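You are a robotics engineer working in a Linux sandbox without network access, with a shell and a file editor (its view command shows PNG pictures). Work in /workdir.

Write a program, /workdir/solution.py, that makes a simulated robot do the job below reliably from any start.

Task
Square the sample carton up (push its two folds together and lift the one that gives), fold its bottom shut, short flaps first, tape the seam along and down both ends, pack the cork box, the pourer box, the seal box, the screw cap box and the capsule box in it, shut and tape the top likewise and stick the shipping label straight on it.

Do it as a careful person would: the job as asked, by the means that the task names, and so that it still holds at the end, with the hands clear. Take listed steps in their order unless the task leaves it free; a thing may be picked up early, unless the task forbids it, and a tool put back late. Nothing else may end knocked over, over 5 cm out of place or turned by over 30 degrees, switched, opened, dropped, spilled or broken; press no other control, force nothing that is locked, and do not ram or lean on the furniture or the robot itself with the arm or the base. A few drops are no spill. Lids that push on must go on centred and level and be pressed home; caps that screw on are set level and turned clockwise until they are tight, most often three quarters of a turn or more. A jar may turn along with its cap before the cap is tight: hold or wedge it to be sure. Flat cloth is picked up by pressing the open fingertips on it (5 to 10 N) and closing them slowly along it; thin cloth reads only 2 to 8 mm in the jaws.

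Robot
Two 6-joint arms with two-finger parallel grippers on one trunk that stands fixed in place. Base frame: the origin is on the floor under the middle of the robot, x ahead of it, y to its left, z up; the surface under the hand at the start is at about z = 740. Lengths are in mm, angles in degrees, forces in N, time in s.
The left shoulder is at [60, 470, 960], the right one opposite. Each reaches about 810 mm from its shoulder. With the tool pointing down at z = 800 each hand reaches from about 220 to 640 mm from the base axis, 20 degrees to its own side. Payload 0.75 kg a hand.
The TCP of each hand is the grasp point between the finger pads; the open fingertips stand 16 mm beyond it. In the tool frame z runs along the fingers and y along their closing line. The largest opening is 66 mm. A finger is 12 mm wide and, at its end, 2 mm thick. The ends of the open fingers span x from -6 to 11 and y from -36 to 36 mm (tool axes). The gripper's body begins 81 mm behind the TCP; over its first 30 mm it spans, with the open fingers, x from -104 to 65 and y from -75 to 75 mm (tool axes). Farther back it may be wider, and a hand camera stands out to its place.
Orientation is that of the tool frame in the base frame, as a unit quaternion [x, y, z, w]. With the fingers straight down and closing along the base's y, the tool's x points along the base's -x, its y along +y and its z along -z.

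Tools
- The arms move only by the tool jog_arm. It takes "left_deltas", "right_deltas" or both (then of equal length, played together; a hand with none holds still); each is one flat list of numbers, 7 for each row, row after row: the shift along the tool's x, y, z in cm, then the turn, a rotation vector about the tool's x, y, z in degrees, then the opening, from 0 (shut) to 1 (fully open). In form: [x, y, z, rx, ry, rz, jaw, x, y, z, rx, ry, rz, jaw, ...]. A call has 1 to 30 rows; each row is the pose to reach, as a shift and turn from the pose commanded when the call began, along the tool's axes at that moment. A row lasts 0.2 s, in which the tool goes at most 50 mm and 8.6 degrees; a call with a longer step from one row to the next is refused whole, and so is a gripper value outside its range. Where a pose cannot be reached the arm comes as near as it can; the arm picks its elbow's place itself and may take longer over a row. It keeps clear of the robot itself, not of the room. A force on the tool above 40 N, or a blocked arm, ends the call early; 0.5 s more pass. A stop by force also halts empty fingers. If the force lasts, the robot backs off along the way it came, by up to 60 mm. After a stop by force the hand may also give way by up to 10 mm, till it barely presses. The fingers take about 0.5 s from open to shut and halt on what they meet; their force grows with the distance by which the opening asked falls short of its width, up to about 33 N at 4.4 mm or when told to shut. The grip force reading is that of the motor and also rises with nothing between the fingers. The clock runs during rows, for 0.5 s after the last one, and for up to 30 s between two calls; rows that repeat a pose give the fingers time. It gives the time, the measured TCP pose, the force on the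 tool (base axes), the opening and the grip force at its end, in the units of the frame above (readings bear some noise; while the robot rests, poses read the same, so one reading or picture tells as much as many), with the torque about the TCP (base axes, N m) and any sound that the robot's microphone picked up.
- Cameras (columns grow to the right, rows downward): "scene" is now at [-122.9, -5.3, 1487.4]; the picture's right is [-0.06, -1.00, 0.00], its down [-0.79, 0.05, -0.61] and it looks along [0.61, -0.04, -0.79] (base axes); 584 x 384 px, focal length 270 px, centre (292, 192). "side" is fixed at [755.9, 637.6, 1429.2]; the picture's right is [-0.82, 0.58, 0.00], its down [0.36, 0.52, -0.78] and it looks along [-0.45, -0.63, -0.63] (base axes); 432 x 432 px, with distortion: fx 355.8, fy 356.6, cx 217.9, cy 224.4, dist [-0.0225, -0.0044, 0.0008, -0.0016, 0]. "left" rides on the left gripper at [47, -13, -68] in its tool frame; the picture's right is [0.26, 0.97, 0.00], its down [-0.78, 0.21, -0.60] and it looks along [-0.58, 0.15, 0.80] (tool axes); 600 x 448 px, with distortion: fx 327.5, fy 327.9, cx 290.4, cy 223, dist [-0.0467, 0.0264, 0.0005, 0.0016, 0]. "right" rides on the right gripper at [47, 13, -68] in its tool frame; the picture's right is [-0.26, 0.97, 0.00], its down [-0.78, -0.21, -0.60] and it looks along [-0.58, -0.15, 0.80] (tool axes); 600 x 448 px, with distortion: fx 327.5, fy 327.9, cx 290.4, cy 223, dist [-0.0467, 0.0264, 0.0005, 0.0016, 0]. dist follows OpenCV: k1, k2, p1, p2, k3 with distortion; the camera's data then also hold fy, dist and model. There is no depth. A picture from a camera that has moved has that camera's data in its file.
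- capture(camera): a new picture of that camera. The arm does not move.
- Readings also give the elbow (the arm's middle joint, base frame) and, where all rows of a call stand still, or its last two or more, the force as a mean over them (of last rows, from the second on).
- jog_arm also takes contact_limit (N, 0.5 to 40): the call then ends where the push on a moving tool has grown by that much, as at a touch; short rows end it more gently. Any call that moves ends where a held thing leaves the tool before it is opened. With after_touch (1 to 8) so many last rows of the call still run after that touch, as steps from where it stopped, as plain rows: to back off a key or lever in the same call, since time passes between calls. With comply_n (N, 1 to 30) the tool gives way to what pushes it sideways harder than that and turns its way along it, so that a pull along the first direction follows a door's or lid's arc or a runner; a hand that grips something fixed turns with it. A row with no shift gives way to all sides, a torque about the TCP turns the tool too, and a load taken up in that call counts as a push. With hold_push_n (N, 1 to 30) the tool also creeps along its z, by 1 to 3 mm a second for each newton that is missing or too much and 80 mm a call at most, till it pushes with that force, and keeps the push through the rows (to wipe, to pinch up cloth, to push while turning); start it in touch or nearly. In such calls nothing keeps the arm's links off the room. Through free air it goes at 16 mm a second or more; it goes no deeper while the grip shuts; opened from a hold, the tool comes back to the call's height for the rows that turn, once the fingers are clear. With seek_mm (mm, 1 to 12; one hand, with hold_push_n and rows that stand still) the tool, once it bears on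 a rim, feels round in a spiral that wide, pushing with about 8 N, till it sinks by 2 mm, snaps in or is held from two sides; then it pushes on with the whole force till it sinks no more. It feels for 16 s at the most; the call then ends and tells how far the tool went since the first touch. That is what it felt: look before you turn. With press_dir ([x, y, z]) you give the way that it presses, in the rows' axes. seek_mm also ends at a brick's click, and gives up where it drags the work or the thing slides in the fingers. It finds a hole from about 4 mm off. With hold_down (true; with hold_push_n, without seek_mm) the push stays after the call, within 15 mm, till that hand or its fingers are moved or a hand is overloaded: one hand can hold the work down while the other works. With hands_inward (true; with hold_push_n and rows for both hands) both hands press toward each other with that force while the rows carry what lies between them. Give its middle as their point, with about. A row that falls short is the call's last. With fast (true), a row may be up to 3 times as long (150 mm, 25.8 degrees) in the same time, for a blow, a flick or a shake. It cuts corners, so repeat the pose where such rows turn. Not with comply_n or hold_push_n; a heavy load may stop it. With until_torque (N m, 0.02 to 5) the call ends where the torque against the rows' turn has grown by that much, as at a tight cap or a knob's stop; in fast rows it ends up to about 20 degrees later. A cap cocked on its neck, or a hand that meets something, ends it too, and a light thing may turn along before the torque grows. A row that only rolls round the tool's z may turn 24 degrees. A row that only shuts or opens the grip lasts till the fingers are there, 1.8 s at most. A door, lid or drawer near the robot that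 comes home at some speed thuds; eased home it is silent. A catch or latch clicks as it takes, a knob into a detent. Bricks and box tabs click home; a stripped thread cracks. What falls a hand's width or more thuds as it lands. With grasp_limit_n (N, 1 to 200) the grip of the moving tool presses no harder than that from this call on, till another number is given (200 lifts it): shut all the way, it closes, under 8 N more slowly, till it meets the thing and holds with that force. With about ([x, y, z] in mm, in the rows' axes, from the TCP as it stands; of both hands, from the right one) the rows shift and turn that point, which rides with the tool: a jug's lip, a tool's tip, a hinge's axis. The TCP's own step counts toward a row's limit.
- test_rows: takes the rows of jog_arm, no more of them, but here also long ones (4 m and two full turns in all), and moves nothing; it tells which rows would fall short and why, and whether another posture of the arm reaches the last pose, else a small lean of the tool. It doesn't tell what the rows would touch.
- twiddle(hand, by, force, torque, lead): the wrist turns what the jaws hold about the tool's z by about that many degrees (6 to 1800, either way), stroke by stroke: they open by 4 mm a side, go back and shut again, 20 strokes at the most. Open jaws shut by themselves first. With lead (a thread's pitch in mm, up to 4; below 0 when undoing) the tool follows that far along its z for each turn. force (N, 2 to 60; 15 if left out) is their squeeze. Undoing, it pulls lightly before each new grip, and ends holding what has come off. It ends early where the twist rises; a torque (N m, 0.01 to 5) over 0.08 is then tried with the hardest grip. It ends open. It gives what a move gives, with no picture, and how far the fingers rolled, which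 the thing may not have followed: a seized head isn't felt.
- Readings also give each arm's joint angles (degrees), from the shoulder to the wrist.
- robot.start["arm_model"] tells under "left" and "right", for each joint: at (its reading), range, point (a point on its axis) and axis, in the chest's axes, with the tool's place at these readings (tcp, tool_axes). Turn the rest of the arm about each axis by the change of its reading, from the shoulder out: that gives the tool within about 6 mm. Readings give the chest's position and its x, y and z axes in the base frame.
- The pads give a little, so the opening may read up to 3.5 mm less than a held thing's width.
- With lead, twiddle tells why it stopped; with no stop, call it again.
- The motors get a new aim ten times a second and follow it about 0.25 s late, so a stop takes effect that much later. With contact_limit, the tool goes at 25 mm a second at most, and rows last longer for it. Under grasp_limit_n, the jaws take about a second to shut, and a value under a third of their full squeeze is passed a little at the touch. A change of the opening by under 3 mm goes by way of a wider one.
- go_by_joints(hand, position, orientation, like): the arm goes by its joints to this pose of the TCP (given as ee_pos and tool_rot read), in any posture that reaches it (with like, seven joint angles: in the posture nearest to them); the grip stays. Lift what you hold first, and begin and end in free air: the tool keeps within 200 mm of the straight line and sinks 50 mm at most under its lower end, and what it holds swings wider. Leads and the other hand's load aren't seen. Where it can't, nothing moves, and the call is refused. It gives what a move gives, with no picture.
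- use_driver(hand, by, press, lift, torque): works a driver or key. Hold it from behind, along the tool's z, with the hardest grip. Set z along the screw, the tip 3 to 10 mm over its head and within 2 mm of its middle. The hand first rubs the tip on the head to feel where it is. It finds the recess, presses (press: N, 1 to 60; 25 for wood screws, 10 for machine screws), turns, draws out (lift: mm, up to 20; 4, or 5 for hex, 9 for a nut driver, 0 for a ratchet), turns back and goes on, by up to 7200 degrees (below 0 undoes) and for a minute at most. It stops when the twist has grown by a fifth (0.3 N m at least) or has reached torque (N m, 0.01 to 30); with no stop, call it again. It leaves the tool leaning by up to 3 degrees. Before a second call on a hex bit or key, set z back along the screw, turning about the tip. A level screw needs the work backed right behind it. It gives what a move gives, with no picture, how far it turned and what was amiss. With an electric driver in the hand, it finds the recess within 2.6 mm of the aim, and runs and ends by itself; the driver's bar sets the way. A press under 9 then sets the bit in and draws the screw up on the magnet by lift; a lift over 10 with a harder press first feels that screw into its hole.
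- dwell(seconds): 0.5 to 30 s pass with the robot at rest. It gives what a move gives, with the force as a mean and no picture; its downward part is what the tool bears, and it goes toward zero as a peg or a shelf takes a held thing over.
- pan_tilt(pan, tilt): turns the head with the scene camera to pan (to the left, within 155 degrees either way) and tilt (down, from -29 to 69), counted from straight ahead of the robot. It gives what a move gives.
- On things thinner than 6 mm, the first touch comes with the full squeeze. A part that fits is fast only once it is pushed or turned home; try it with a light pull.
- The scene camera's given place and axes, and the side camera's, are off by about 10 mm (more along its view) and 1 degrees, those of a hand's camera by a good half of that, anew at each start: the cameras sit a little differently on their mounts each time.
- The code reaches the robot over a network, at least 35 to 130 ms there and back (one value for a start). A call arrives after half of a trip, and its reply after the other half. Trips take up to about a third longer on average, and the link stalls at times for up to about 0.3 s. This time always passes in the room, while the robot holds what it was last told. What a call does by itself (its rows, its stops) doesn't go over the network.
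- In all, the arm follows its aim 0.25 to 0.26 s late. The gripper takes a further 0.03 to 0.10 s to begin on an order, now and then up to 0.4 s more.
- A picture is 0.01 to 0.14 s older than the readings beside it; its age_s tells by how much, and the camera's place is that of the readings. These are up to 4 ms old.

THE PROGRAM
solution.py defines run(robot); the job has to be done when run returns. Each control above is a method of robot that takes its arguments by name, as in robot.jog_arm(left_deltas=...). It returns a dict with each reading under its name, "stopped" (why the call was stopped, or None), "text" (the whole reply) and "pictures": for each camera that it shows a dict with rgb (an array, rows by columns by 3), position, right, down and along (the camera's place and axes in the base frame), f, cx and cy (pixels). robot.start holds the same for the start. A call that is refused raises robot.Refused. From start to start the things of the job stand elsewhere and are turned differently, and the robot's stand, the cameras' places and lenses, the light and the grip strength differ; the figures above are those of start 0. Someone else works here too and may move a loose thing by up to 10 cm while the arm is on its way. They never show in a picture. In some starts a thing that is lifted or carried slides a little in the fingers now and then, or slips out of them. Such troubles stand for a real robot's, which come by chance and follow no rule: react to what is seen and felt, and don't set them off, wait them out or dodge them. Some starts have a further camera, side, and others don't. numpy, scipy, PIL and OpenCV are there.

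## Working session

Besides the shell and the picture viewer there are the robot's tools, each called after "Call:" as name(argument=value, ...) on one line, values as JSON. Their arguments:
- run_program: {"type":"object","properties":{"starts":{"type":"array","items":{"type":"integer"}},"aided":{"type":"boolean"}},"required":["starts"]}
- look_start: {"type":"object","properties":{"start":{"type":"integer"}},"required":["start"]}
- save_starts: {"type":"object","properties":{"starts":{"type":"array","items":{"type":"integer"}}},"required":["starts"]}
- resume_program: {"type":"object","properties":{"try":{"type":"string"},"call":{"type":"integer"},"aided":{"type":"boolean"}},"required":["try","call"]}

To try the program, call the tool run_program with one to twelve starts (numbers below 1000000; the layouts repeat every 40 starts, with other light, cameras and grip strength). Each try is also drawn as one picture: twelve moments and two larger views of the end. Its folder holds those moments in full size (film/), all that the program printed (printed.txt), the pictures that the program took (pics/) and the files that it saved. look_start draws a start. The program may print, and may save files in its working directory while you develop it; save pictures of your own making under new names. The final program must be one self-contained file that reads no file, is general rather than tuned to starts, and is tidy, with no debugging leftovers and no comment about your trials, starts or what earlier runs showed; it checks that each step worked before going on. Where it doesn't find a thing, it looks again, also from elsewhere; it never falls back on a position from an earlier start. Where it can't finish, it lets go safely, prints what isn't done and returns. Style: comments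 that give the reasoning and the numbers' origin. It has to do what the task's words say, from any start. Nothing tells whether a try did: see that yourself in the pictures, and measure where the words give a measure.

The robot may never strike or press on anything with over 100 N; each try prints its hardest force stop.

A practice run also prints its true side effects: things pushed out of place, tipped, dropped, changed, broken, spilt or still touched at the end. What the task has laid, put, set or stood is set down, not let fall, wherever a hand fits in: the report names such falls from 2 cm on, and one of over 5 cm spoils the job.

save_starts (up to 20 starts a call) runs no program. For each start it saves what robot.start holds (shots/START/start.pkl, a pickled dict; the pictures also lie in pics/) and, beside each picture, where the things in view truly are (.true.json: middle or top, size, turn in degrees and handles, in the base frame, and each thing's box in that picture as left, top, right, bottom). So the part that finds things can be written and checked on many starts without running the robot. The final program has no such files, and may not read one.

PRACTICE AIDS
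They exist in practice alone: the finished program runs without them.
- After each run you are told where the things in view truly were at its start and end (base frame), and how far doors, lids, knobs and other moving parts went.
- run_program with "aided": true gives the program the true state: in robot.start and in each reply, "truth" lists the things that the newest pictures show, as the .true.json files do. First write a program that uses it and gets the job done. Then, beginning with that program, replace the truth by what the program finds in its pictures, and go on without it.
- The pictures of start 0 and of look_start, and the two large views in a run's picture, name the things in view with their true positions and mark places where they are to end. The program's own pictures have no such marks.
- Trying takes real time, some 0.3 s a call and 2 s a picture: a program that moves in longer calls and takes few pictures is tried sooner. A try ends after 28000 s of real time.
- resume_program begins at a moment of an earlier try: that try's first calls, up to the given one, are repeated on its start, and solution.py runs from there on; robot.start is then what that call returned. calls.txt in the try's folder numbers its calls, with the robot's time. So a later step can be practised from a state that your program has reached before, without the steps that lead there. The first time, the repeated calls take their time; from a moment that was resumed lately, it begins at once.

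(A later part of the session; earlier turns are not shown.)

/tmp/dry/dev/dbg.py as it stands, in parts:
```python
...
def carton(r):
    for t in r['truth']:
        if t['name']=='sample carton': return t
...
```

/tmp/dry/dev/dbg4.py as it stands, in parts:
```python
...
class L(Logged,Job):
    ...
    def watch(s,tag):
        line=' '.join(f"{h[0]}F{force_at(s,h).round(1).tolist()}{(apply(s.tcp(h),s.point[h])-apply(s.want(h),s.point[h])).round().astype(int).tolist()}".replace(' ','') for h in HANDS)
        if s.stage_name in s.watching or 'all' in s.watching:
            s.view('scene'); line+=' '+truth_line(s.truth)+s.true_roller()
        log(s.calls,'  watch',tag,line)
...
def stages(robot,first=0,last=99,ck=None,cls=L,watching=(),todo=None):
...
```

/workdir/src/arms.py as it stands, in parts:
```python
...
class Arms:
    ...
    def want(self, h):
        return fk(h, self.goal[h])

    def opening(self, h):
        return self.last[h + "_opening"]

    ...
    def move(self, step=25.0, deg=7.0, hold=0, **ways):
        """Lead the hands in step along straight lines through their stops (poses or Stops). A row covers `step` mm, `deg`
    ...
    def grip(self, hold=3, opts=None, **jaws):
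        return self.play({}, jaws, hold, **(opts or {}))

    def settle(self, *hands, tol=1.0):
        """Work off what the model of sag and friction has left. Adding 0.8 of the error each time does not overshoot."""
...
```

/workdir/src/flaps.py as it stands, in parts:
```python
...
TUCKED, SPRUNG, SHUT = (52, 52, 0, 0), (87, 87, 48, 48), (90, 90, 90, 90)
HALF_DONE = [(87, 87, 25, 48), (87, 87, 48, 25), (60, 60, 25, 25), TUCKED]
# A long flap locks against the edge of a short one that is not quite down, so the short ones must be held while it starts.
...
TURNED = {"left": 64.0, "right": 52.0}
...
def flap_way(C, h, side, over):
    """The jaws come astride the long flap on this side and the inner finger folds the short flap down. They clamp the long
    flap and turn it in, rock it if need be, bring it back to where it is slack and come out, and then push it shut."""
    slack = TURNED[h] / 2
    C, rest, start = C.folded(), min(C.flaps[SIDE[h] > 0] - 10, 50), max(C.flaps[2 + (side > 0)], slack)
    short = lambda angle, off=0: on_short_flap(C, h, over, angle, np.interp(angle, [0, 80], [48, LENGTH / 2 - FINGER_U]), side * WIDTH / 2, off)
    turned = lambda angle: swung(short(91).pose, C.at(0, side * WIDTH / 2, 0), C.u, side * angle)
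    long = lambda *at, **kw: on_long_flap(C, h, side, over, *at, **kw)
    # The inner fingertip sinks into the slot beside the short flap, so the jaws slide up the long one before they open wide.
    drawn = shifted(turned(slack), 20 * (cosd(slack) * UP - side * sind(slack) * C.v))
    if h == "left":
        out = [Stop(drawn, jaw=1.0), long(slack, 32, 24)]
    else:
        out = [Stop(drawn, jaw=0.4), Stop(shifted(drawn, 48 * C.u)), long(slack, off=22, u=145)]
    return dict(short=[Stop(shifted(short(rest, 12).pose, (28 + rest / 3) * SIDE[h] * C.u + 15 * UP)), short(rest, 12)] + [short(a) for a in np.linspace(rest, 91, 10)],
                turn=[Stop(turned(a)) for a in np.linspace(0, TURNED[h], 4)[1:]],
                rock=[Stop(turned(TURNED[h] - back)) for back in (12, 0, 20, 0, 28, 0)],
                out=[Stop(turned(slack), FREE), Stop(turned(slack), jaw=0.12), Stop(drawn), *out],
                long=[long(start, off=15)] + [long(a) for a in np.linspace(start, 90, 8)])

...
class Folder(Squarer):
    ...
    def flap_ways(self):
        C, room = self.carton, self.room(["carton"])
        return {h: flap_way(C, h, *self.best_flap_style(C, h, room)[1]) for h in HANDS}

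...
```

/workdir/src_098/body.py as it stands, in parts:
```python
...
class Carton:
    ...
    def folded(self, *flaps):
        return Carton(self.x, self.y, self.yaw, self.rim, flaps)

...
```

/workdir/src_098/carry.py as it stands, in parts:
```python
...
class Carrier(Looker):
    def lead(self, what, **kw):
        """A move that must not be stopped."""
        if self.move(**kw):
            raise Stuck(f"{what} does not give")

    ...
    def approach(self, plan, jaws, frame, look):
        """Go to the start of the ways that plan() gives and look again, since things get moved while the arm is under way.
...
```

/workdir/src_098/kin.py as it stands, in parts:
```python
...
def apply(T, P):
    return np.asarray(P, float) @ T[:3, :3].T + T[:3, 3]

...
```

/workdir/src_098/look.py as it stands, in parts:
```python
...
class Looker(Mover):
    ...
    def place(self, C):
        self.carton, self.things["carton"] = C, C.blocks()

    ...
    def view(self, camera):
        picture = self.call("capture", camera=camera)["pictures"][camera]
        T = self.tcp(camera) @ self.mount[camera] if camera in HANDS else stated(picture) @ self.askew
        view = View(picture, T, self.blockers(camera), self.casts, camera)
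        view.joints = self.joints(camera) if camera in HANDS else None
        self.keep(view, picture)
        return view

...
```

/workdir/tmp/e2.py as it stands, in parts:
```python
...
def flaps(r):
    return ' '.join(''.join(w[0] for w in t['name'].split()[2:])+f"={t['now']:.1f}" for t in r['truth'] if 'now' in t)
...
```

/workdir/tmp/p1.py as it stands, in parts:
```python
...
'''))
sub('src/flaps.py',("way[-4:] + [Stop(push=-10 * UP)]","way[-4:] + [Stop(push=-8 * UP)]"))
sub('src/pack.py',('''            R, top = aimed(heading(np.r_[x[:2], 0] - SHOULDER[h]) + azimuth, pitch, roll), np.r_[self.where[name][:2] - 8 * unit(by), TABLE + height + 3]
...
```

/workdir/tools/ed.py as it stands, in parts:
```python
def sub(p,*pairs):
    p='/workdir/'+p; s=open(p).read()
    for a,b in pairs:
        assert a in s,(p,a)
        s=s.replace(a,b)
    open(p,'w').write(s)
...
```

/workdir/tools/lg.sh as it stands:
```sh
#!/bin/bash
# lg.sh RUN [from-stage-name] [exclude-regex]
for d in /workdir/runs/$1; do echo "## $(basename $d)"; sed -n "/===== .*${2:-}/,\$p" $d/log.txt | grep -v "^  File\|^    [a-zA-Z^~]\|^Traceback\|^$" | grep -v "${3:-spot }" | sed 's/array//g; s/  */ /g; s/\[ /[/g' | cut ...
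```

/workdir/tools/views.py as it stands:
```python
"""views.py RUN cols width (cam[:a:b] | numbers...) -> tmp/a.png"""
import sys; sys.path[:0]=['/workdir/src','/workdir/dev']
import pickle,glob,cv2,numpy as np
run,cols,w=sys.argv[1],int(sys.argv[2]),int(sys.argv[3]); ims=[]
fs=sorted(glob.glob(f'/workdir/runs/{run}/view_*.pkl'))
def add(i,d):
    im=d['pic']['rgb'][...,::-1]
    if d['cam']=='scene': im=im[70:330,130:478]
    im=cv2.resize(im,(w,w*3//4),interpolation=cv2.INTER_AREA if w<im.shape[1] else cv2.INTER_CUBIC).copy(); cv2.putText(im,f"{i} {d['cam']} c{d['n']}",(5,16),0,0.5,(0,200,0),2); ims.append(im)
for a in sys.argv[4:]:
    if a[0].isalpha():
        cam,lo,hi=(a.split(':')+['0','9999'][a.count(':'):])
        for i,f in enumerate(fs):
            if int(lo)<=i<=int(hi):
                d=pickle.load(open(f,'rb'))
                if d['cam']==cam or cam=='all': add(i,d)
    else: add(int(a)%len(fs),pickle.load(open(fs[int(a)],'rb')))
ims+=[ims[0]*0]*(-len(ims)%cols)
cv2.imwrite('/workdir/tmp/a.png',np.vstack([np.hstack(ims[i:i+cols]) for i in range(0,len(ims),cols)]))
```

```bash
cd /workdir && grep "watch\|styles\|trouble" runs/102_start99/log.txt | tail -n +5 | cut -c1-200; W=190 tools/lg.sh 099_start99 seal | grep -v "spot label" | head -90
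```

```text
224   watch down lF[-1.0,1.3,-2.8][2,1,-2] rF[-1.3,-1.5,-2.1][0,1,-3] c[362, -136, 876] yaw -84.4 tilt 0.0 th 87.8 [97, 92, 0, 0]
228   watch settled lF[0.4,0.3,-2.7][-3,1,-5] rF[-0.1,-1.0,-2.3][-2,1,-4] c[360, -136, 876] yaw -84.5 tilt 0.1 th 87.7 [105, 94, 0, 0]
230   watch clamped lF[0.5,-0.4,-2.9][-2,2,-5] rF[1.2,-0.1,-2.9][-3,0,-4] c[360, -137, 876] yaw -85.2 tilt 0.1 th 88.3 [98, 90, 0, 0]
232   watch turned lF[-1.5,-4.0,-5.8][9,5,4] rF[5.4,3.8,-7.1][-2,-1,2] c[364, -135, 876] yaw -87.5 tilt 0.2 th 89.6 [106, 89, 54, 45]
235   watch opened lF[-0.6,-1.8,-6.6][4,1,5] rF[3.0,4.8,-4.4][3,-4,7] c[355, -145, 887] yaw -89.3 tilt 5.4 th 90.4 [88, 88, 55, 33]
238 v17 trouble a long flap does not give None
255   watch carrying lF[-1.5,-2.6,0.2][6,-2,7] rF[-2.9,9.1,-2.6][5,-4,5] c[404, -163, 877] yaw -74.1 tilt 0.4 th 89.4 [86, 84, 28, 0]
257   watch carrying lF[-3.6,-3.3,0.1][8,-1,6] rF[-1.4,10.3,-3.7][9,-3,6] c[366, -135, 890] yaw -90.6 tilt 0.5 th 89.4 [86, 84, 28, 0]
259   watch carrying lF[-4.0,-3.4,0.0][10,-1,7] rF[-1.5,9.8,-3.9][9,-3,7] c[367, -134, 878] yaw -91.1 tilt 1.0 th 89.5 [86, 84, 28, 0]
261   watch carrying lF[-4.6,8.1,3.2][4,-5,2] rF[-1.9,0.2,-2.2][7,0,5] c[365, -134, 876] yaw -91.4 tilt 0.1 th 89.5 [86, 84, 28, 0]
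273   watch 50 lF[1.2,-0.0,-1.8][-1,0,-3] rF[-0.3,-0.7,0.1][0,1,0] c[392, -143, 876] yaw -97.4 tilt 0.0 th 89.5 [86, 84, 28, 19]
275   watch 90 lF[1.6,-2.0,-8.2][-3,1,-2] rF[-0.5,-0.8,-0.1][0,1,1] c[402, -147, 876] yaw -98.7 tilt 0.1 th 89.5 [86, 84, 28, 19]
277   watch 50 lF[1.4,-1.5,-8.1][-4,1,-2] rF[2.3,0.7,-3.7][-8,4,4] c[401, -147, 876] yaw -99.2 tilt 0.0 th 90.3 [87, 85, 25, 32]
279   watch 90 lF[-1.0,0.6,-5.7][2,3,-8] rF[5.4,-0.5,-7.4][-16,6,-4] c[413, -146, 876] yaw -96.3 tilt 0.0 th 88.2 [110, 89, 25, 66]
279 v37 trouble the flaps jam None
295   watch carrying lF[-0.1,-9.0,-3.1][3,-1,11] rF[0.3,7.6,0.4][2,-2,0] c[433, -162, 878] yaw -97.4 tilt 0.5 th 89.2 [85, 87, 23, 0]
297   watch carrying lF[-0.0,-8.1,-3.3][4,-2,11] rF[-1.0,9.0,-0.6][4,-3,1] c[366, -139, 891] yaw -90.9 tilt 0.8 th 89.5 [85, 86, 23, 0]
299   watch carrying lF[0.5,-9.1,-4.3][4,-2,13] rF[-0.8,9.4,-1.1][4,-3,1] c[366, -139, 880] yaw -90.9 tilt 1.0 th 89.5 [85, 86, 23, 0]
301   watch carrying lF[2.2,-2.3,-3.3][-3,-2,7] rF[-0.1,-0.7,0.2][0,1,0] c[362, -139, 876] yaw -90.7 tilt 0.0 th 89.5 [85, 86, 23, 0]
315   watch 50 lF[-0.4,0.8,0.9][0,0,-3] rF[0.2,0.1,0.1][-4,-1,-8] c[321, -133, 874] yaw -86.7 tilt 1.6 th 89.6 [85, 86, 23, 34]
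317   watch 90 lF[-0.4,0.9,0.8][0,0,-3] rF[-0.1,0.8,-7.2][1,-3,-3] c[311, -132, 875] yaw -85.9 tilt 1.2 th 89.6 [85, 86, 23, 34]
319   watch 50 lF[-0.2,-0.1,0.1][5,4,-8] rF[-0.3,0.7,-7.1][1,-3,-3] c[311, -132, 874] yaw -85.8 tilt 1.2 th 89.6 [85, 86, 23, 34]
321   watch 90 lF[-1.4,2.8,-1.6][-3,4,-22] rF[-0.3,0.6,-7.1][1,-3,-3] c[311, -132, 874] yaw -85.8 tilt 1.6 th 89.9 [117, 86, 0, 34]
321 v57 trouble the flaps jam None
334   watch 50 lF[0.8,-1.6,-0.8][-1,1,2] rF[-0.6,1.0,-2.6][-1,-1,-1] c[267, -138, 875] yaw -85.3 tilt 9.2 th 89.9 [86, 86, 24, 34]
336   watch 90 lF[0.8,-1.7,-0.9][-1,1,2] rF[-5.4,0.6,-6.7][14,-6,-1] c[260, -137, 873] yaw -90.1 tilt 3.7 th 89.8 [85, 86, 24, 33]
338   watch 50 lF[9.1,-5.0,-10.2][-21,-10,25] rF[-7.6,3.9,-6.5][23,-14,-3] c[266, -143, 873] yaw -91.0 tilt 2.2 th 89.9 [86, 86, 24, 36]
338 v66 trouble the flaps jam None
349 v73 trouble the carton is not standing as it should None
368 v81 trouble the carton is not standing as it should None
## 099_start99
368 ===== 4 seal t 603.7 cpu 81
372 v154 carton [374.5 -200.8 -49.6 -0.3 87. 87.1 50.6 51.4] 82.6
372 true c[371, -203, 876] yaw -49.8 tilt 0.1 th 89.5 [88, 88, 50, 52]
374 watch pressed lF[0.3,-0.4,-10.2][-1,0,0] rF[-0.7,2.1,-0.6][2,-6,1] c[371, -203, 876] yaw -49.6 tilt 0.0 th 89.3 [90, 90, 90, 90]
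377 v157 carton [366.7 -202.3 -49.2 0.9 90. 90.1 90.8 92.1] 87.0
377 true c[370, -203, 876] yaw -49.6 tilt 0.1 th 89.4 [90, 90, 90, 90]
377 v157 reach the tape gun GunGrip(slant=50, askew=0) 26.2
383 v159 reach the tape gun GunGrip(slant=50, askew=0) 26.7
391 v160 gun in hand [40.4 -208.9 12.1 1.2] 73.4
394 watch near 150 -60 lag [5. -2. -2.] bias [0. 0. 0.] lF[0.3,-0.5,-10.2][0,0,0] rF[0.3,-1.5,0.5][-2,5,2] c[371, -203, 876] yaw -49.6 tilt 0.1 th 89.4 [90, 90, 90, 90] roller [145, 2, -55] 
396 watch near 143 -60 lag [-0. -1. -1.] bias [4. -2. -1.] lF[0.3,-0.5,-10.2][0,0,0] rF[-0.1,-1.4,0.3][0,5,2] c[371, -203, 876] yaw -49.6 tilt 0.1 th 89.4 [90, 90, 90, 90] roller [144, -1, -
398 watch touch 136 -60 lag [1. 3. 0.] bias [4. -3. -2.] lF[2.6,-3.3,-10.3][0,0,0] rF[-3.2,4.2,-0.4][-4,4,4] c[371, -203, 876] yaw -49.7 tilt 0.2 th 89.4 [90, 90, 90, 90] roller [138, 2, -62
400 watch touch 136 -60 lag [0. 2. 1.] bias [-1. -0. -2.] lF[2.6,-3.3,-10.3][0,0,0] rF[-3.8,5.5,-1.2][-1,1,4] c[371, -203, 876] yaw -49.7 tilt 0.2 th 89.4 [90, 90, 90, 90] roller [137, 6, -6
401 REPLY None ['heard: rip']
402 watch roll 136 -38 lag [0. 2. 0.] bias [-0. 1. -1.] lF[2.5,-3.2,-10.2][0,0,0] rF[-3.1,6.1,-1.5][-4,0,4] c[371, -203, 876] yaw -49.6 tilt 0.2 th 89.3 [90, 90, 90, 90] roller [136, 4, -38]
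403 REPLY None ['heard: rip']
404 watch roll 136 -12 lag [-1. 1. 1.] bias [-0. 3. -1.] lF[2.4,-2.8,-10.2][0,0,0] rF[-3.1,6.4,-1.1][-3,-2,2] c[371, -203, 876] yaw -49.6 tilt 0.2 th 89.3 [90, 90, 90, 90] roller [138, 6, -1
407 v167 gun in hand [40.1 -208.9 13.9 -1.8] 43.0
408 watch over 98 27 lag [3. -6. -3.] bias [1. 4. 0.] lF[0.1,0.1,-10.0][-1,0,0] rF[-0.1,-0.6,-0.7][0,5,3] c[371, -203, 876] yaw -49.6 tilt 0.1 th 89.4 [90, 90, 90, 90] roller [99, 9, 28] op 
410 v169 gun in hand [40.4 -208.9 13.7 -0.6] 64.8
411 watch near 94 19 lag [-0. 0. -1.] bias [3. -1. -2.] lF[0.2,-0.1,-10.1][-1,0,0] rF[0.5,-0.2,-1.3][0,3,3] c[371, -203, 876] yaw -49.6 tilt 0.1 th 89.4 [90, 90, 90, 90] roller [96, 2, 18] o
412 REPLY None ['heard: rip, rip']
413 v171 gun in hand [41.5 -208.9 14.8 -2.1] 61.3
414 watch roll 65 14 lag [-0. 7. -1.] bias [3. -1. -3.] lF[0.1,-0.0,-10.0][0,0,0] rF[0.6,1.7,-9.0][-2,2,4] c[371, -203, 876] yaw -49.6 tilt 0.1 th 89.4 [90, 90, 90, 90] roller [67, -6, 13] o
415 REPLY None ['heard: rip']
416 v173 gun in hand [41.9 -208.9 14.3 -2.3] 41.9
417 watch roll 20 14 lag [7. 1. -1.] bias [3. 2. 1.] lF[0.1,-0.0,-10.0][0,0,0] rF[1.1,1.2,-7.6][-8,6,0] c[371, -203, 876] yaw -49.6 tilt 0.1 th 89.4 [90, 0, 90, 90] roller [16, -1, 14] op 21
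418 REPLY None ['heard: rip']
419 v175 gun in hand [41.2 -208.9 16. 1.3] 44.9
420 watch roll -25 14 lag [-2. -4. -0.] bias [8. 3. 1.] lF[-0.1,0.2,-10.0][0,0,0] rF[-0.4,0.6,-6.5][-4,5,0] c[371, -203, 876] yaw -49.6 tilt 0.2 th 89.4 [90, 0, 90, 90] roller [-19, 3, 13] o
421 REPLY None ['heard: rip']
421 v176 steady the carton (-70, -50, 35, 0) 26.1
425 watch roll -72 14 lag [1. -0. 1.] bias [6. -0. 0.] lF[0.1,0.1,-10.0][-1,0,0] rF[-0.8,-0.0,-5.5][-5,6,-2] c[381, -195, 875] yaw -49.5 tilt 0.3 th 89.4 [90, 0, 90, 90] roller [-69, -1, 11]
427 watch roll -113 14 lag [-0. -0. 3.] bias [8. -0. -1.] lF[0.0,0.2,-9.8][-1,0,-1] rF[-1.0,-0.1,-5.5][-4,6,-1] c[385, -191, 873] yaw -49.5 tilt 0.2 th 89.4 [90, 0, 90, 90] roller [-109, 0, 
428 REPLY None ['heard: snap']
430 watch round -149 -14 lag [-4. -3. -2.] bias [7. -1. -3.] lF[-0.3,0.9,-9.6][0,0,-1] rF[0.5,-1.3,-1.4][0,4,4] c[385, -191, 873] yaw -49.4 tilt 0.4 th 89.4 [90, 0, 90, 90] roller [-147, 6, 
432 watch near -142 -18 lag [-2. 1. 2.] bias [4. -3. -4.] lF[-0.3,1.0,-9.6][0,-1,-1] rF[0.4,-0.6,-0.7][0,2,2] c[385, -191, 873] yaw -49.4 tilt 0.4 th 89.4 [90, 0, 90, 90] roller [-142, 0, -2
434 watch touch -136 -18 lag [-2. 1. -1.] bias [2. -2. -2.] lF[-0.4,1.1,-9.5][0,-1,-1] rF[4.6,-4.4,-2.1][3,-3,10] c[385, -191, 873] yaw -49.4 tilt 0.4 th 89.4 [90, 0, 90, 90] roller [-137, -
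436 watch roll -136 -45 lag [-1. 0. -1.] bias [2. -0. -3.] lF[-0.4,1.1,-9.5][0,-1,-1] rF[4.9,-4.5,-2.2][3,-2,10] c[385, -191, 873] yaw -49.4 tilt 0.5 th 89.4 [90, 0, 90, 90] roller [-135, -2
438 watch roll -136 -72 lag [-1. -0. -1.] bias [1. -0. -4.] lF[-0.4,1.1,-9.5][0,-1,-1] rF[5.3,-4.8,-1.7][0,-1,7] c[386, -191, 873] yaw -49.5 tilt 0.5 th 89.4 [90, 0, 90, 90] roller [-138, -2
440 watch cut -230 -30 lag [2. 1. 1.] bias [1. -0. -5.] lF[-0.6,1.7,-9.5][0,-1,-1] rF[1.1,-0.1,-2.0][-3,3,4] c[386, -191, 873] yaw -49.5 tilt 0.5 th 89.4 [90, 0, 90, 90] roller [-257, -15, -
440 v184 reach the tape gun GunGrip(slant=50, askew=0) 26.2
452 v189 carton [376.4 -199.1 -49.1 1.1 90. 90. 91.4 87.1] 73.7
452 true c[373, -201, 876] yaw -49.7 tilt 0.0 th 89.3 [90, 0, 90, 90]
452 v189 carton [366.2 -198.3 -45. 0.8 87. 87. 45.5 47. ] 25.0
452 true c[373, -201, 876] yaw -49.7 tilt 0.0 th 89.3 [90, 0, 90, 90]
458 v192 carton [373.6 -199.4 -48.5 0.3 90. 90. 90.7 88.9] 63.0
458 true c[373, -201, 876] yaw -49.7 tilt 0.0 th 89.3 [90, 90, 90, 90]
458 v192 carton [373.4 -199.9 -48.5 0.3 87. 87. 48.9 50.3] 56.9
458 true c[373, -201, 876] yaw -49.7 tilt 0.0 th 89.3 [90, 90, 90, 90]
458 v192 tape seam [1, 0, 1, 2, 0, 0, 0, 17, 19, 19, 18, 19, 19, 19, 19, 19, 19, 19, 19, 19, 19, 20, 22] None
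458 v192 tape left end [1, 1, 1, 1, 1, 2, 2, 2, 3] None
458 v192 tape right end [14, 14, 13, 13, 13, 13, 12, 2, 0] None
458 v192 trouble the tape does not take on the seam and the left end None
463 v193 carton [373.7 -200.3 -49.2 0.5 90. 90. 90.7 90.2] 91.8
463 true no truth
463 v193 carton [374.4 -201.1 -49.4 0.4 87. 87. 48.7 49.8] 74.6
463 true no truth
469 v196 carton [373. -199.9 -50.2 -0.7 90. 89.9 90.2 91.5] 60.0
469 true c[373, -201, 876] yaw -49.7 tilt 0.0 th 89.3 [90, 90, 90, 90]
469 v196 carton [371.4 -203.8 -50.5 -1.1 87. 87. 54.6 49. ] 44.2
469 true c[373, -201, 876] yaw -49.7 tilt 0.0 th 89.3 [90, 90, 90, 90]
469 v196 tape seam [0, 0, 0, 0, 2, 2, 0, 17, 19, 19, 19, 19, 19, 19, 19, 19, 19, 19, 19, 19, 19, 19, 22] None
469 v196 tape left end [0, 0, 0, 0, 0, 0, 0, 0, 0] None
469 v196 tape right end [7, 7, 7, 9, 9, 9, 10, 0, 0] None
472 v198 carton [373.9 -196.1 -49.4 -0.4 90. 90. 89.6 89.5] 76.8
472 true c[373, -201, 876] yaw -49.7 tilt 0.0 th 89.3 [90, 90, 90, 90]
474 watch pressed lF[-0.0,0.3,-9.9][-1,0,0] rF[1.9,-0.0,-0.6][-2,0,1] c[374, -204, 876] yaw -49.7 tilt 0.2 th 89.3 [90, 90, 90, 90]
477 v201 carton [370.5 -205. -49.4 0.6 90. 90. 91.4 90.2] 68.1
477 true c[374, -204, 876] yaw -49.7 tilt 0.1 th 89.3 [90, 90, 90, 90]
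477 v201 reach the tape gun GunGrip(slant=50, askew=0) 24.8
484 v203 reach the tape gun GunGrip(slant=50, askew=0) 25.3
492 v204 gun in hand [41.6 -209.7 11.8 2.8] 70.4
495 watch near 150 -60 lag [1. -1. -3.] bias [0. 0. 0.] lF[-0.2,0.2,-9.9][1,0,0] rF[0.1,0.0,-0.7][0,2,3] c[375, -204, 876] yaw -49.7 tilt 0.1 th 89.4 [90, 0, 90, 90] roller [150, 6, -51] op 
497 watch near 143 -60 lag [-1. -1. -0.] bias [1. -1. -3.] lF[-0.2,0.2,-9.9][1,0,0] rF[-0.3,0.0,-0.6][1,1,3] c[375, -204, 876] yaw -49.7 tilt 0.1 th 89.4 [90, 0, 90, 90] roller [146, 4, -55]
498 force {'left': [-7.4, 17.7, 22.2]}
499 watch touch 136 -60 lag [3. 6. 0.] bias [0. -2. -3.] lF[1.9,-2.3,-9.9][1,0,0] rF[-2.4,5.6,-1.7][-6,2,6] c[375, -204, 876] yaw -49.8 tilt 0.1 th 89.4 [90, 0, 90, 90] roller [136, 5, -59] 
500 force {'left': [-7.0, 16.7, 22.2]}
501 watch touch 136 -60 lag [3. 4. 1.] bias [-3. 1. -3.] lF[2.0,-2.6,-10.0][1,0,0] rF[-2.6,7.4,-2.1][-5,-3,4] c[375, -204, 876] yaw -49.8 tilt 0.1 th 89.4 [90, 0, 90, 90] roller [137, 8, -60
502 force {'left': [-7.0, 16.6, 23.1]}
502 REPLY None ['heard: rip']
503 watch roll 136 -38 lag [4. 4. 1.] bias [-3. 4. -2.] lF[1.8,-2.1,-9.9][1,0,0] rF[-1.9,7.6,-1.7][-7,-5,1] c[375, -204, 876] yaw -49.8 tilt 0.1 th 89.4 [90, 0, 90, 90] roller [137, 8, -39] 
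504 force {'left': [-7.1, 16.4, 22.7]}
504 REPLY None ['heard: rip']
505 watch roll 136 -12 lag [3. 1. 1.] bias [-4. 7. -1.] lF[1.9,-2.3,-9.9][1,0,0] rF[-2.0,8.0,-1.7][-7,-6,1] c[375, -204, 876] yaw -49.7 tilt 0.1 th 89.4 [90, 0, 90, 90] roller [137, 7, -12] 
506 REPLY None ['heard: rip']
508 v211 gun in hand [39.9 -209.7 13.4 -2. ] 48.0
509 watch over 98 27 lag [4. -13. -1.] bias [-3. 8. -1.] lF[-0.5,0.8,-9.8][1,0,0] rF[0.5,0.2,-0.9][0,1,2] c[376, -204, 876] yaw -49.5 tilt 0.2 th 89.4 [90, 0, 90, 90] roller [99, 19, 29] op 
511 v213 gun in hand [40.3 -209.7 13.1 -0.6] 53.9
```

```bash
cd /workdir && grep -v "spot\|carton \[" runs/102_start99/log.txt | sed -n 8,30p | cut -c1-220; grep "carton \[\|true" runs/102_start99/log.txt | awk '$1>=236 && $1<=245' | cut -c1-200;  python tools/views.py 102_start99 3 520 scene:12:18
```

```text
222    true c[361, -134, 876] yaw -84.7 tilt 0.1 th 87.1 [47, 52, 0, 0]
224   watch down lF[-1.0,1.3,-2.8][2,1,-2] rF[-1.3,-1.5,-2.1][0,1,-3] c[362, -136, 876] yaw -84.4 tilt 0.0 th 87.8 [97, 92, 0, 0]
228   watch settled lF[0.4,0.3,-2.7][-3,1,-5] rF[-0.1,-1.0,-2.3][-2,1,-4] c[360, -136, 876] yaw -84.5 tilt 0.1 th 87.7 [105, 94, 0, 0]
230   watch clamped lF[0.5,-0.4,-2.9][-2,2,-5] rF[1.2,-0.1,-2.9][-3,0,-4] c[360, -137, 876] yaw -85.2 tilt 0.1 th 88.3 [98, 90, 0, 0]
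232   watch turned lF[-1.5,-4.0,-5.8][9,5,4] rF[5.4,3.8,-7.1][-2,-1,2] c[364, -135, 876] yaw -87.5 tilt 0.2 th 89.6 [106, 89, 54, 45]
235   watch opened lF[-0.6,-1.8,-6.6][4,1,5] rF[3.0,4.8,-4.4][3,-4,7] c[355, -145, 887] yaw -89.3 tilt 5.4 th 90.4 [88, 88, 55, 33]
236 REPLY stopped in row 25 (right hand): the arm was blocked; the commanded pose is now the measured one []
238 v17 trouble a long flap does not give None
243    true c[401, -161, 876] yaw -73.2 tilt 0.0 th 89.4 [86, 84, 29, 19]
243    true c[401, -161, 876] yaw -73.2 tilt 0.0 th 89.4 [86, 84, 29, 19]
243    true c[401, -161, 876] yaw -73.2 tilt 0.0 th 89.4 [86, 84, 29, 19]
243    true c[401, -161, 876] yaw -73.2 tilt 0.0 th 89.4 [86, 84, 29, 19]
243    true c[401, -161, 876] yaw -73.2 tilt 0.0 th 89.4 [86, 84, 29, 19]
243 v20 carry the carton (180, (35, 35, 35)) 12.2
243 v20 carry the carton (0, (35, 35, 35)) 33.6
253    true c[401, -161, 876] yaw -73.2 tilt 0.0 th 89.4 [86, 84, 29, 0]
255   watch carrying lF[-1.5,-2.6,0.2][6,-2,7] rF[-2.9,9.1,-2.6][5,-4,5] c[404, -163, 877] yaw -74.1 tilt 0.4 th 89.4 [86, 84, 28, 0]
257   watch carrying lF[-3.6,-3.3,0.1][8,-1,6] rF[-1.4,10.3,-3.7][9,-3,6] c[366, -135, 890] yaw -90.6 tilt 0.5 th 89.4 [86, 84, 28, 0]
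259   watch carrying lF[-4.0,-3.4,0.0][10,-1,7] rF[-1.5,9.8,-3.9][9,-3,7] c[367, -134, 878] yaw -91.1 tilt 1.0 th 89.5 [86, 84, 28, 0]
261   watch carrying lF[-4.6,8.1,3.2][4,-5,2] rF[-1.9,0.2,-2.2][7,0,5] c[365, -134, 876] yaw -91.4 tilt 0.1 th 89.5 [86, 84, 28, 0]
264    true c[365, -134, 876] yaw -91.4 tilt 0.1 th 89.5 [86, 84, 28, 0]
271    true c[365, -134, 876] yaw -91.4 tilt 0.1 th 89.5 [86, 84, 28, 19]
273   watch 50 lF[1.2,-0.0,-1.8][-1,0,-3] rF[-0.3,-0.7,0.1][0,1,0] c[392, -143, 876] yaw -97.4 tilt 0.0 th 89.5 [86, 84, 28, 19]
243 v20 carton [ 401.3 -155.4  -72.9    0.7   87.    87.1   29.    49. ] 56.2
243    true c[401, -161, 876] yaw -73.2 tilt 0.0 th 89.4 [86, 84, 29, 19]
243 v20 carton [ 401.2 -155.2  -73.    -0.3   52.5   71.5   -2.8   18.5] 53.7
243    true c[401, -161, 876] yaw -73.2 tilt 0.0 th 89.4 [86, 84, 29, 19]
243 v20 carton [ 401.2 -155.2  -72.9    0.3   87.    87.1   29.1   21.6] 61.6
243    true c[401, -161, 876] yaw -73.2 tilt 0.0 th 89.4 [86, 84, 29, 19]
243 v20 carton [ 401.4 -155.4  -72.9    0.4   62.7   63.6   28.9   18.7] 60.8
243    true c[401, -161, 876] yaw -73.2 tilt 0.0 th 89.4 [86, 84, 29, 19]
243 v20 carton [ 401.4 -155.5  -73.     0.6   86.3   86.9   28.8   22.7] 64.7
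243    true c[401, -161, 876] yaw -73.2 tilt 0.0 th 89.4 [86, 84, 29, 19]
```

View /workdir/tmp/a.png

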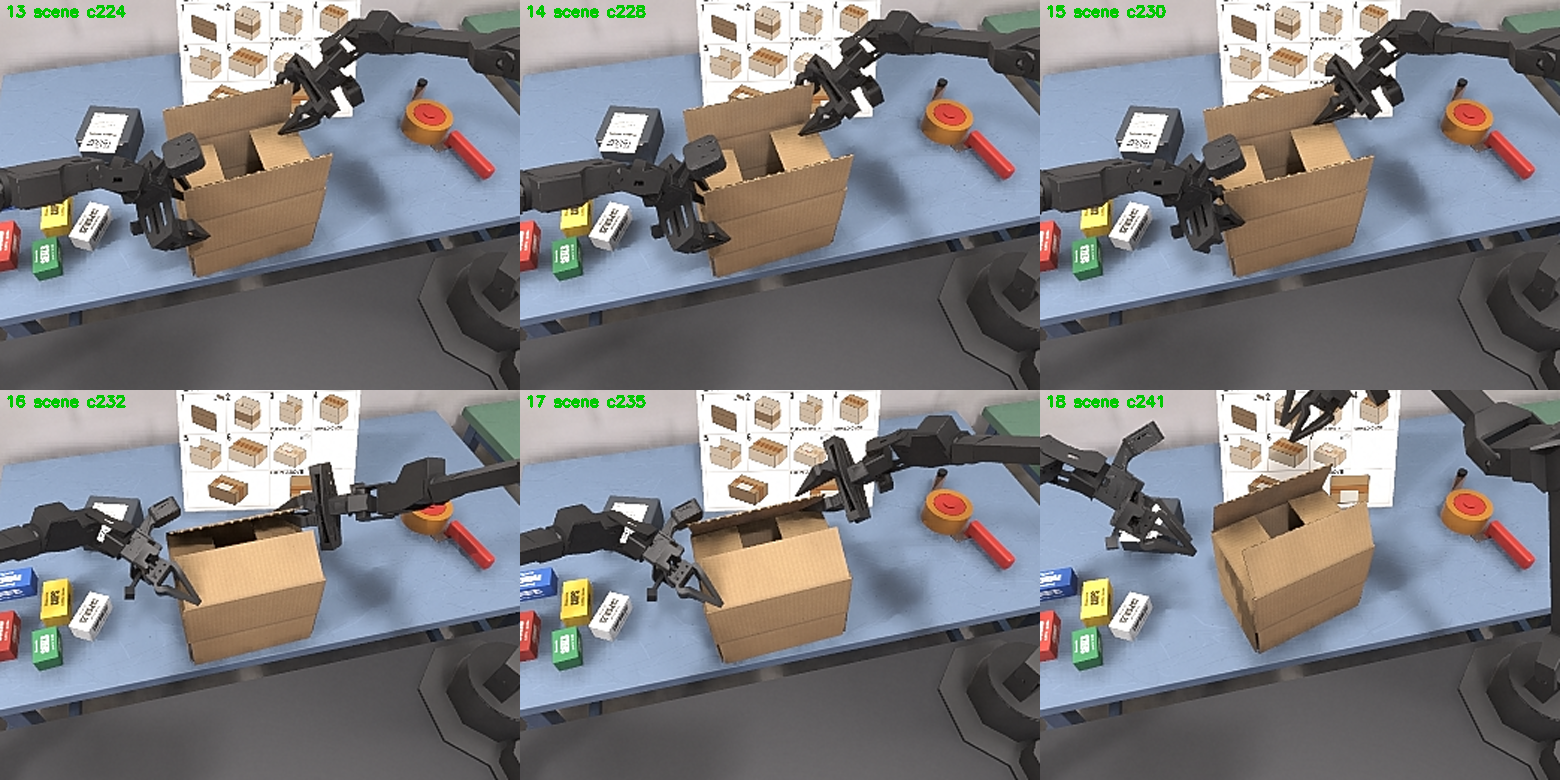

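```bash
cd /workdir && grep -n "def fit_carton" -A42 src/look.py; grep -n "def carton_parts" -A14 src/shapes.py
```

```text
166:    def fit_carton(self, views, blocks, guesses, leeway):
167-        """Fit a carton made of blocks(x[3:]) at the place x[:3], from each guess in turn; failing these, up to 140 mm around."""
168-        shape, first, best = lambda x: moved(on_table(x), cardboard(blocks(x[3:]))), np.array(guesses[0], float), Fit(None, -1)
169-
170-        def starts():
171-            yield from guesses
172-            for place in candidates(views, cardboard(blocks(first[3:])), first[:2, None] + [-140, 140], first[2] + np.arange(-45, 46, 5), 2):
173-                yield np.r_[place, first[3:]]
174-
175-        for x in starts():
176-            best = max(best, refine(views, shape, x, np.array([15, 15, 10, *leeway]), (25, 10, 5, 2.5)), key=lambda fit: fit.support)
177-            if best.support > 0.72:
178-                break
179-        self.note("carton", np.round(best.x, 1), best.support * 100)
180-        return best
181-
182-    def standing_fit(self, views, flaps):
183-        """With no flap folded the tube is limp and may have sheared back by some 20 degrees."""
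184-        C = self.carton
185-        limp = C.rim == BOTTOM_UP and not any(flaps)
186-        guesses = [[C.x, C.y, C.yaw + more, C.skew + more, *flaps] for more in (0, 10, 20)[:1 + 2 * limp]]
187-        return self.fit_carton(views, lambda x: [(shifted(T, -TABLE * UP), size) for T, size in Carton(0, 0, 0, C.rim, x[1:], x[0]).blocks()],
188-                               guesses, [8 if limp else 1, 5, 5, 5, 5])
189-
190-    def spot_carton(self, views, *other_flaps):
191-        """Bring the standing carton's place up to date; its flaps may also stand in one of these other ways, which the long
192-        ones tell best. Returns how far off it was, or None."""
193-        C = self.carton
194-        fit = max((self.standing_fit(views, flaps) for flaps in (C.flaps, *other_flaps)), key=lambda fit: fit.support)
195-        flaps = min((C.flaps, *other_flaps), key=lambda flaps: np.abs(fit.x[4:] - flaps) @ [0.3, 0.3, 1, 1])
196-        off = travel([C.x, C.y, C.yaw], fit.x) + abs(C.yaw - fit.x[2])
197-        if fit.support < (0.4 if off < 12 else 0.5):
198-            return None
199-        self.place(C.folded(*flaps).placed(*fit.x[:4]))
200-        return off
201-
202-    def glance(self, *hands):
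203-        return [self.view(camera) for camera in ("scene", *hands)]
204-
205-    def seek(self, name, h):
206-        """Find a thing with the scene camera and this hand's, from other places if need be."""
207-        (x0, x1), (y0, y1) = THINGS[name].area
208-        rng, known = np.random.default_rng(0), self.where.pop(name, None)
```

```bash
cd /workdir && python - <<'E'
import sys; sys.path.insert(0,'tools')
from ed import *
sub('src/flaps.py',
('(60, 60, 25, 25)','(87, 87, 25, 25)'),
('''    slack = TURNED[h] / 2
''','''    slack = TURNED[h] / 2 + 3
'''),
('''    # The inner fingertip sinks into the slot beside the short flap, so the jaws slide up the long one before they open wide.
''','''    # The jaws loosen before they turn back, lest the hand camera hook the flap's corner. Their inner tip sinks into the slot
    # beside the short flap, so they slide up the long one before they open wide.
'''),
('out=[Stop(turned(slack), FREE), Stop(turned(slack), jaw=0.12), Stop(drawn), *out],','out=[Stop(turned(TURNED[h] - 4), FREE, 0.12), Stop(turned(slack)), Stop(drawn), *out],'),
('''max(C.flaps[2 + (side > 0)], slack)''','''max(C.flaps[2 + (side > 0)], slack - 6)'''),
)
E
cat > solution.py <<'E'
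import sys; sys.path.insert(0,'/workdir/dev')
from dbg4 import *
class Done(Exception): pass
class X(L):
    def w(s,tag):
        s.watch(tag+f" op {s.opening('right')} rot {np.round(Rot.from_matrix(s.carton.T[:3,:3].T@s.tcp('right')[:3,:3]@s.want('right')[:3,:3].T@s.carton.T[:3,:3]).as_rotvec(degrees=True),1)} tip {apply(inv(s.carton.T),apply(s.tcp('right'),FINGERTIP)).round(1)}"); s.view('right')
    def fold_flaps(self):
        self.approach(lambda: {h: way["short"][:1] for h, way in self.flap_ways().items()}, dict(left=1.0, right=1.0), lambda: self.carton.T, self.follow_carton)
        way = self.flap_ways()
        self.lead("a short flap", **{h: way[h]["short"] for h in HANDS}, step=7)
        self.watch("down")
        self.settle(*HANDS, tol=2)
        self.w("settled")
        if self.move(**{h: Stop(jaw=0.0) for h in HANDS}, hold=2):
            self.grip(left=0.0, right=0.0)
        self.w("clamped")
        self.lead("a long flap", **{h: way[h]["turn"] for h in HANDS}, deg=5)
        self.w("turned")
        self.place(self.carton.folded(*SPRUNG))
        self.lead("a long flap", left=Stop(push=-5 * UP))
        for k,o in enumerate(way['right']['out']+way['right']['long'][:6]):
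            if k==4: self.trim['right']=np.zeros(6)
            self.lead("a long flap", right=o, deg=5, hold=1, step=12)
            self.w(f"out{k}")
        raise Done
def run(robot): stages(robot,3,3,'099_start99_s2',X,watching=('all',))
E
```

```text
(no output)
```

Call:
resume_program(try="099_start99", call=193, aided=true)

```text
start 99: the program ran to its end; ended at 460 s after 69 calls; force stops 0; side effects: none; picture: runs/103_start99/film.png
truly, at the start (base frame, mm): sample carton middle [351.0, -196.0, 742.0], turned -81.0 degrees; cork box middle [334.0, 27.0, 759.0], turned -56.0 degrees; sample carton inside top [307.0, -203.0, 828.0], turned -81.0 degrees; pourer box middle [427.0, 26.0, 760.0], turned -85.0 degrees; seal box middle [358.0, 248.0, 757.0], turned 5.0 degrees; screw cap box middle [517.0, 34.0, 758.0], turned -91.0 degrees; capsule box middle [412.0, 164.0, 760.0], turned 151.0 degrees; shipping label middle [617.0, 121.0, 815.0], turned -108.0 degrees; clamp disc middle [375.0, 765.0, 750.0], turned -90.0 degrees; sample carton left wall middle [345.0, -161.0, 749.0], turned to 2.0 degrees (shut 90.0, open 0.0); sample carton left bottom flap middle [256.0, -175.0, 749.0], turned to 0.0 degrees (shut 90.0, open 0.0); sample carton front bottom flap middle [258.0, -211.0, 742.0], turned to 0.0 degrees (shut 90.0, open 0.0); sample carton left top flap middle [434.0, -146.0, 749.0], turned to 0.0 degrees (shut 90.0, open 0.0); sample carton front top flap middle [443.0, -180.0, 742.0], turned to 0.0 degrees (shut 90.0, open 0.0); sample carton back wall middle [378.0, -363.0, 752.0], turned to 178.0 degrees (shut 90.0, open 0.0); sample carton back bottom flap middle [285.0, -378.0, 752.0], turned to 0.0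 degrees (shut 90.0, open 0.0)
truly, at the end (base frame, mm): sample carton middle [342.0, 295.0, 953.0], turned -39.0 degrees; cork box middle [402.0, 335.0, 759.0], turned 0.0 degrees; sample carton inside top [379.0, 329.0, 870.0], turned -39.0 degrees; pourer box middle [528.0, 332.0, 760.0], turned 90.0 degrees; seal box middle [358.0, 248.0, 757.0], turned 5.0 degrees; screw cap box middle [462.0, 233.0, 758.0], turned 0.0 degrees; capsule box middle [412.0, 164.0, 760.0], turned 151.0 degrees; shipping label middle [617.0, 121.0, 815.0], turned -108.0 degrees; sample carton front top flap middle [283.0, 222.0, 946.0], turned to -0.2 degrees (shut 90.0, open 0.0); sample carton right top flap middle [390.0, 148.0, 871.0], turned to 0.1 degrees (shut 90.0, open 0.0); sample carton front bottom flap middle [400.0, 366.0, 945.0], turned to 20.0 degrees (shut 90.0, open 0.0); sample carton right wall middle [446.0, 218.0, 877.0], turned to 89.6 degrees (shut 90.0, open 0.0); sample carton right bottom flap middle [446.0, 286.0, 877.0], turned to 81.8 degrees (shut 90.0, open 0.0); sample carton left top flap middle [202.0, 300.0, 850.0], turned to 1.1 degrees (shut 90.0, open 0.0); sample carton left bottom flap middle [323.0, 384.0, 863.0], turned to 83.7 degrees (shut 90.0, open 0.0); sample carton left wall middle [258.0, 371.0, 856.0], turned to 89.6 degrees (shut 90.0, open 0.0)
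truly, parts that move: sample carton left wall turns from 90 (shut) to 0 (open) degrees: 2 at the start, 2 to 90 on the way, 89.6 at the end; sample carton left bottom flap turns from 90 (shut) to 0 (open) degrees: 0 at the start, 0 to 105.9 on the way, 83.7 at the end; sample carton front bottom flap turns from 90 (shut) to 0 (open) degrees: 0 at the start, 0 to 55.2 on the way, 20 at the end; sample carton left top flap turns from 90 (shut) to 0 (open) degrees: 0 at the start, -0.1 to 1.1 on the way, 1.1 at the end; sample carton front top flap turns from 90 (shut) to 0 (open) degrees: 0 at the start, -0.4 to 0 on the way, -0.2 at the end; sample carton back wall turns from 90 (shut) to 0 (open) degrees: 178 at the start, 90 to 178 on the way, 90.5 at the end; sample carton back bottom flap turns from 90 (shut) to 0 (open) degrees: 0 at the start, -0.1 to 47.3 on the way, 14.6 at the end; sample carton right wall turns from 90 (shut) to 0 (open) degrees: 85.9 at the start, 85.9 to 90 on the way, 89.6 at the end
Folding again, as a long flap does not give.
Trying again, as the carton is not standing as it should.
FAILED close_bottom Stuck('the carton is not standing as it should')
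```

```bash
cd /workdir && grep "watch\|styles\|REPLY" runs/103_start99/log.txt | tail -16 | cut -c1-230; python tools/views.py 103_start99 4 400 right:13:30
```

```text
204   watch tuck lF[1.8,-5.7,-2.7][1,2,4] rF[-0.8,5.6,-2.5][6,-7,3] c[362, -137, 876] yaw -86.3 tilt 0.1 th 88.3 [15, 15, 0, 0]
206   watch tuck lF[0.1,-3.1,-1.9][3,2,0] rF[-1.3,6.0,-2.5][7,-9,0] c[364, -135, 876] yaw -86.1 tilt 0.0 th 90.0 [58, 55, 0, 0]
208   watch tuck lF[1.1,-1.5,-3.2][-2,0,0] rF[0.3,-0.1,-2.3][-1,0,-1] c[361, -135, 876] yaw -86.0 tilt 0.1 th 90.0 [101, 101, 0, 0]
210   watch tuck lF[0.8,-1.0,-0.6][-1,0,1] rF[-0.7,-1.0,1.9][0,0,-3] c[361, -133, 876] yaw -85.3 tilt 0.2 th 87.1 [51, 52, 0, 0]
222   watch down lF[0.2,-0.1,-3.7][-1,1,-2] rF[0.3,-1.6,-3.0][-3,3,-2] c[361, -135, 876] yaw -85.3 tilt 0.1 th 87.9 [94, 90, 0, 0]
226   watch settled op 65.8 rot [-0.1  0.1  0.4] tip [90.1 84.3 -2.2] lF[-0.1,-0.1,-3.3][0,1,-3] rF[0.0,-1.6,-2.7][-2,3,-2] c[362, -135, 876] yaw -85.2 tilt 0.1 th 87.7 [99, 91, 0, 0]
229   watch clamped op 2.9 rot [ 0.4 -0.3  0.8] tip [94.9 85.9 -2.6] lF[-0.4,-0.6,-3.2][1,2,-4] rF[0.1,0.5,-3.2][0,-2,-3] c[363, -137, 876] yaw -86.2 tilt 0.1 th 87.7 [94, 88, 0, 0]
232   watch turned op 3.4 rot [ 0.4 -0.6  0.2] tip [95.7 87.8  1.7] lF[-2.3,-0.6,-4.9][9,2,3] rF[0.9,1.9,-5.2][2,-3,1] c[367, -137, 876] yaw -86.8 tilt 0.3 th 88.6 [106, 89, 55, 47]
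236   watch out0 op 8.8 rot [ 1.7 -0.3  0.6] tip [93.4 90.4  8.7] lF[-2.5,-0.7,-6.0][10,2,4] rF[-0.4,0.7,-2.8][4,0,9] c[368, -137, 879] yaw -86.7 tilt 1.4 th 89.4 [105, 87, 55, 39]
238 REPLY stopped in row 5 (right hand): the held thing left the tool; the commanded pose is now the measured one []
```

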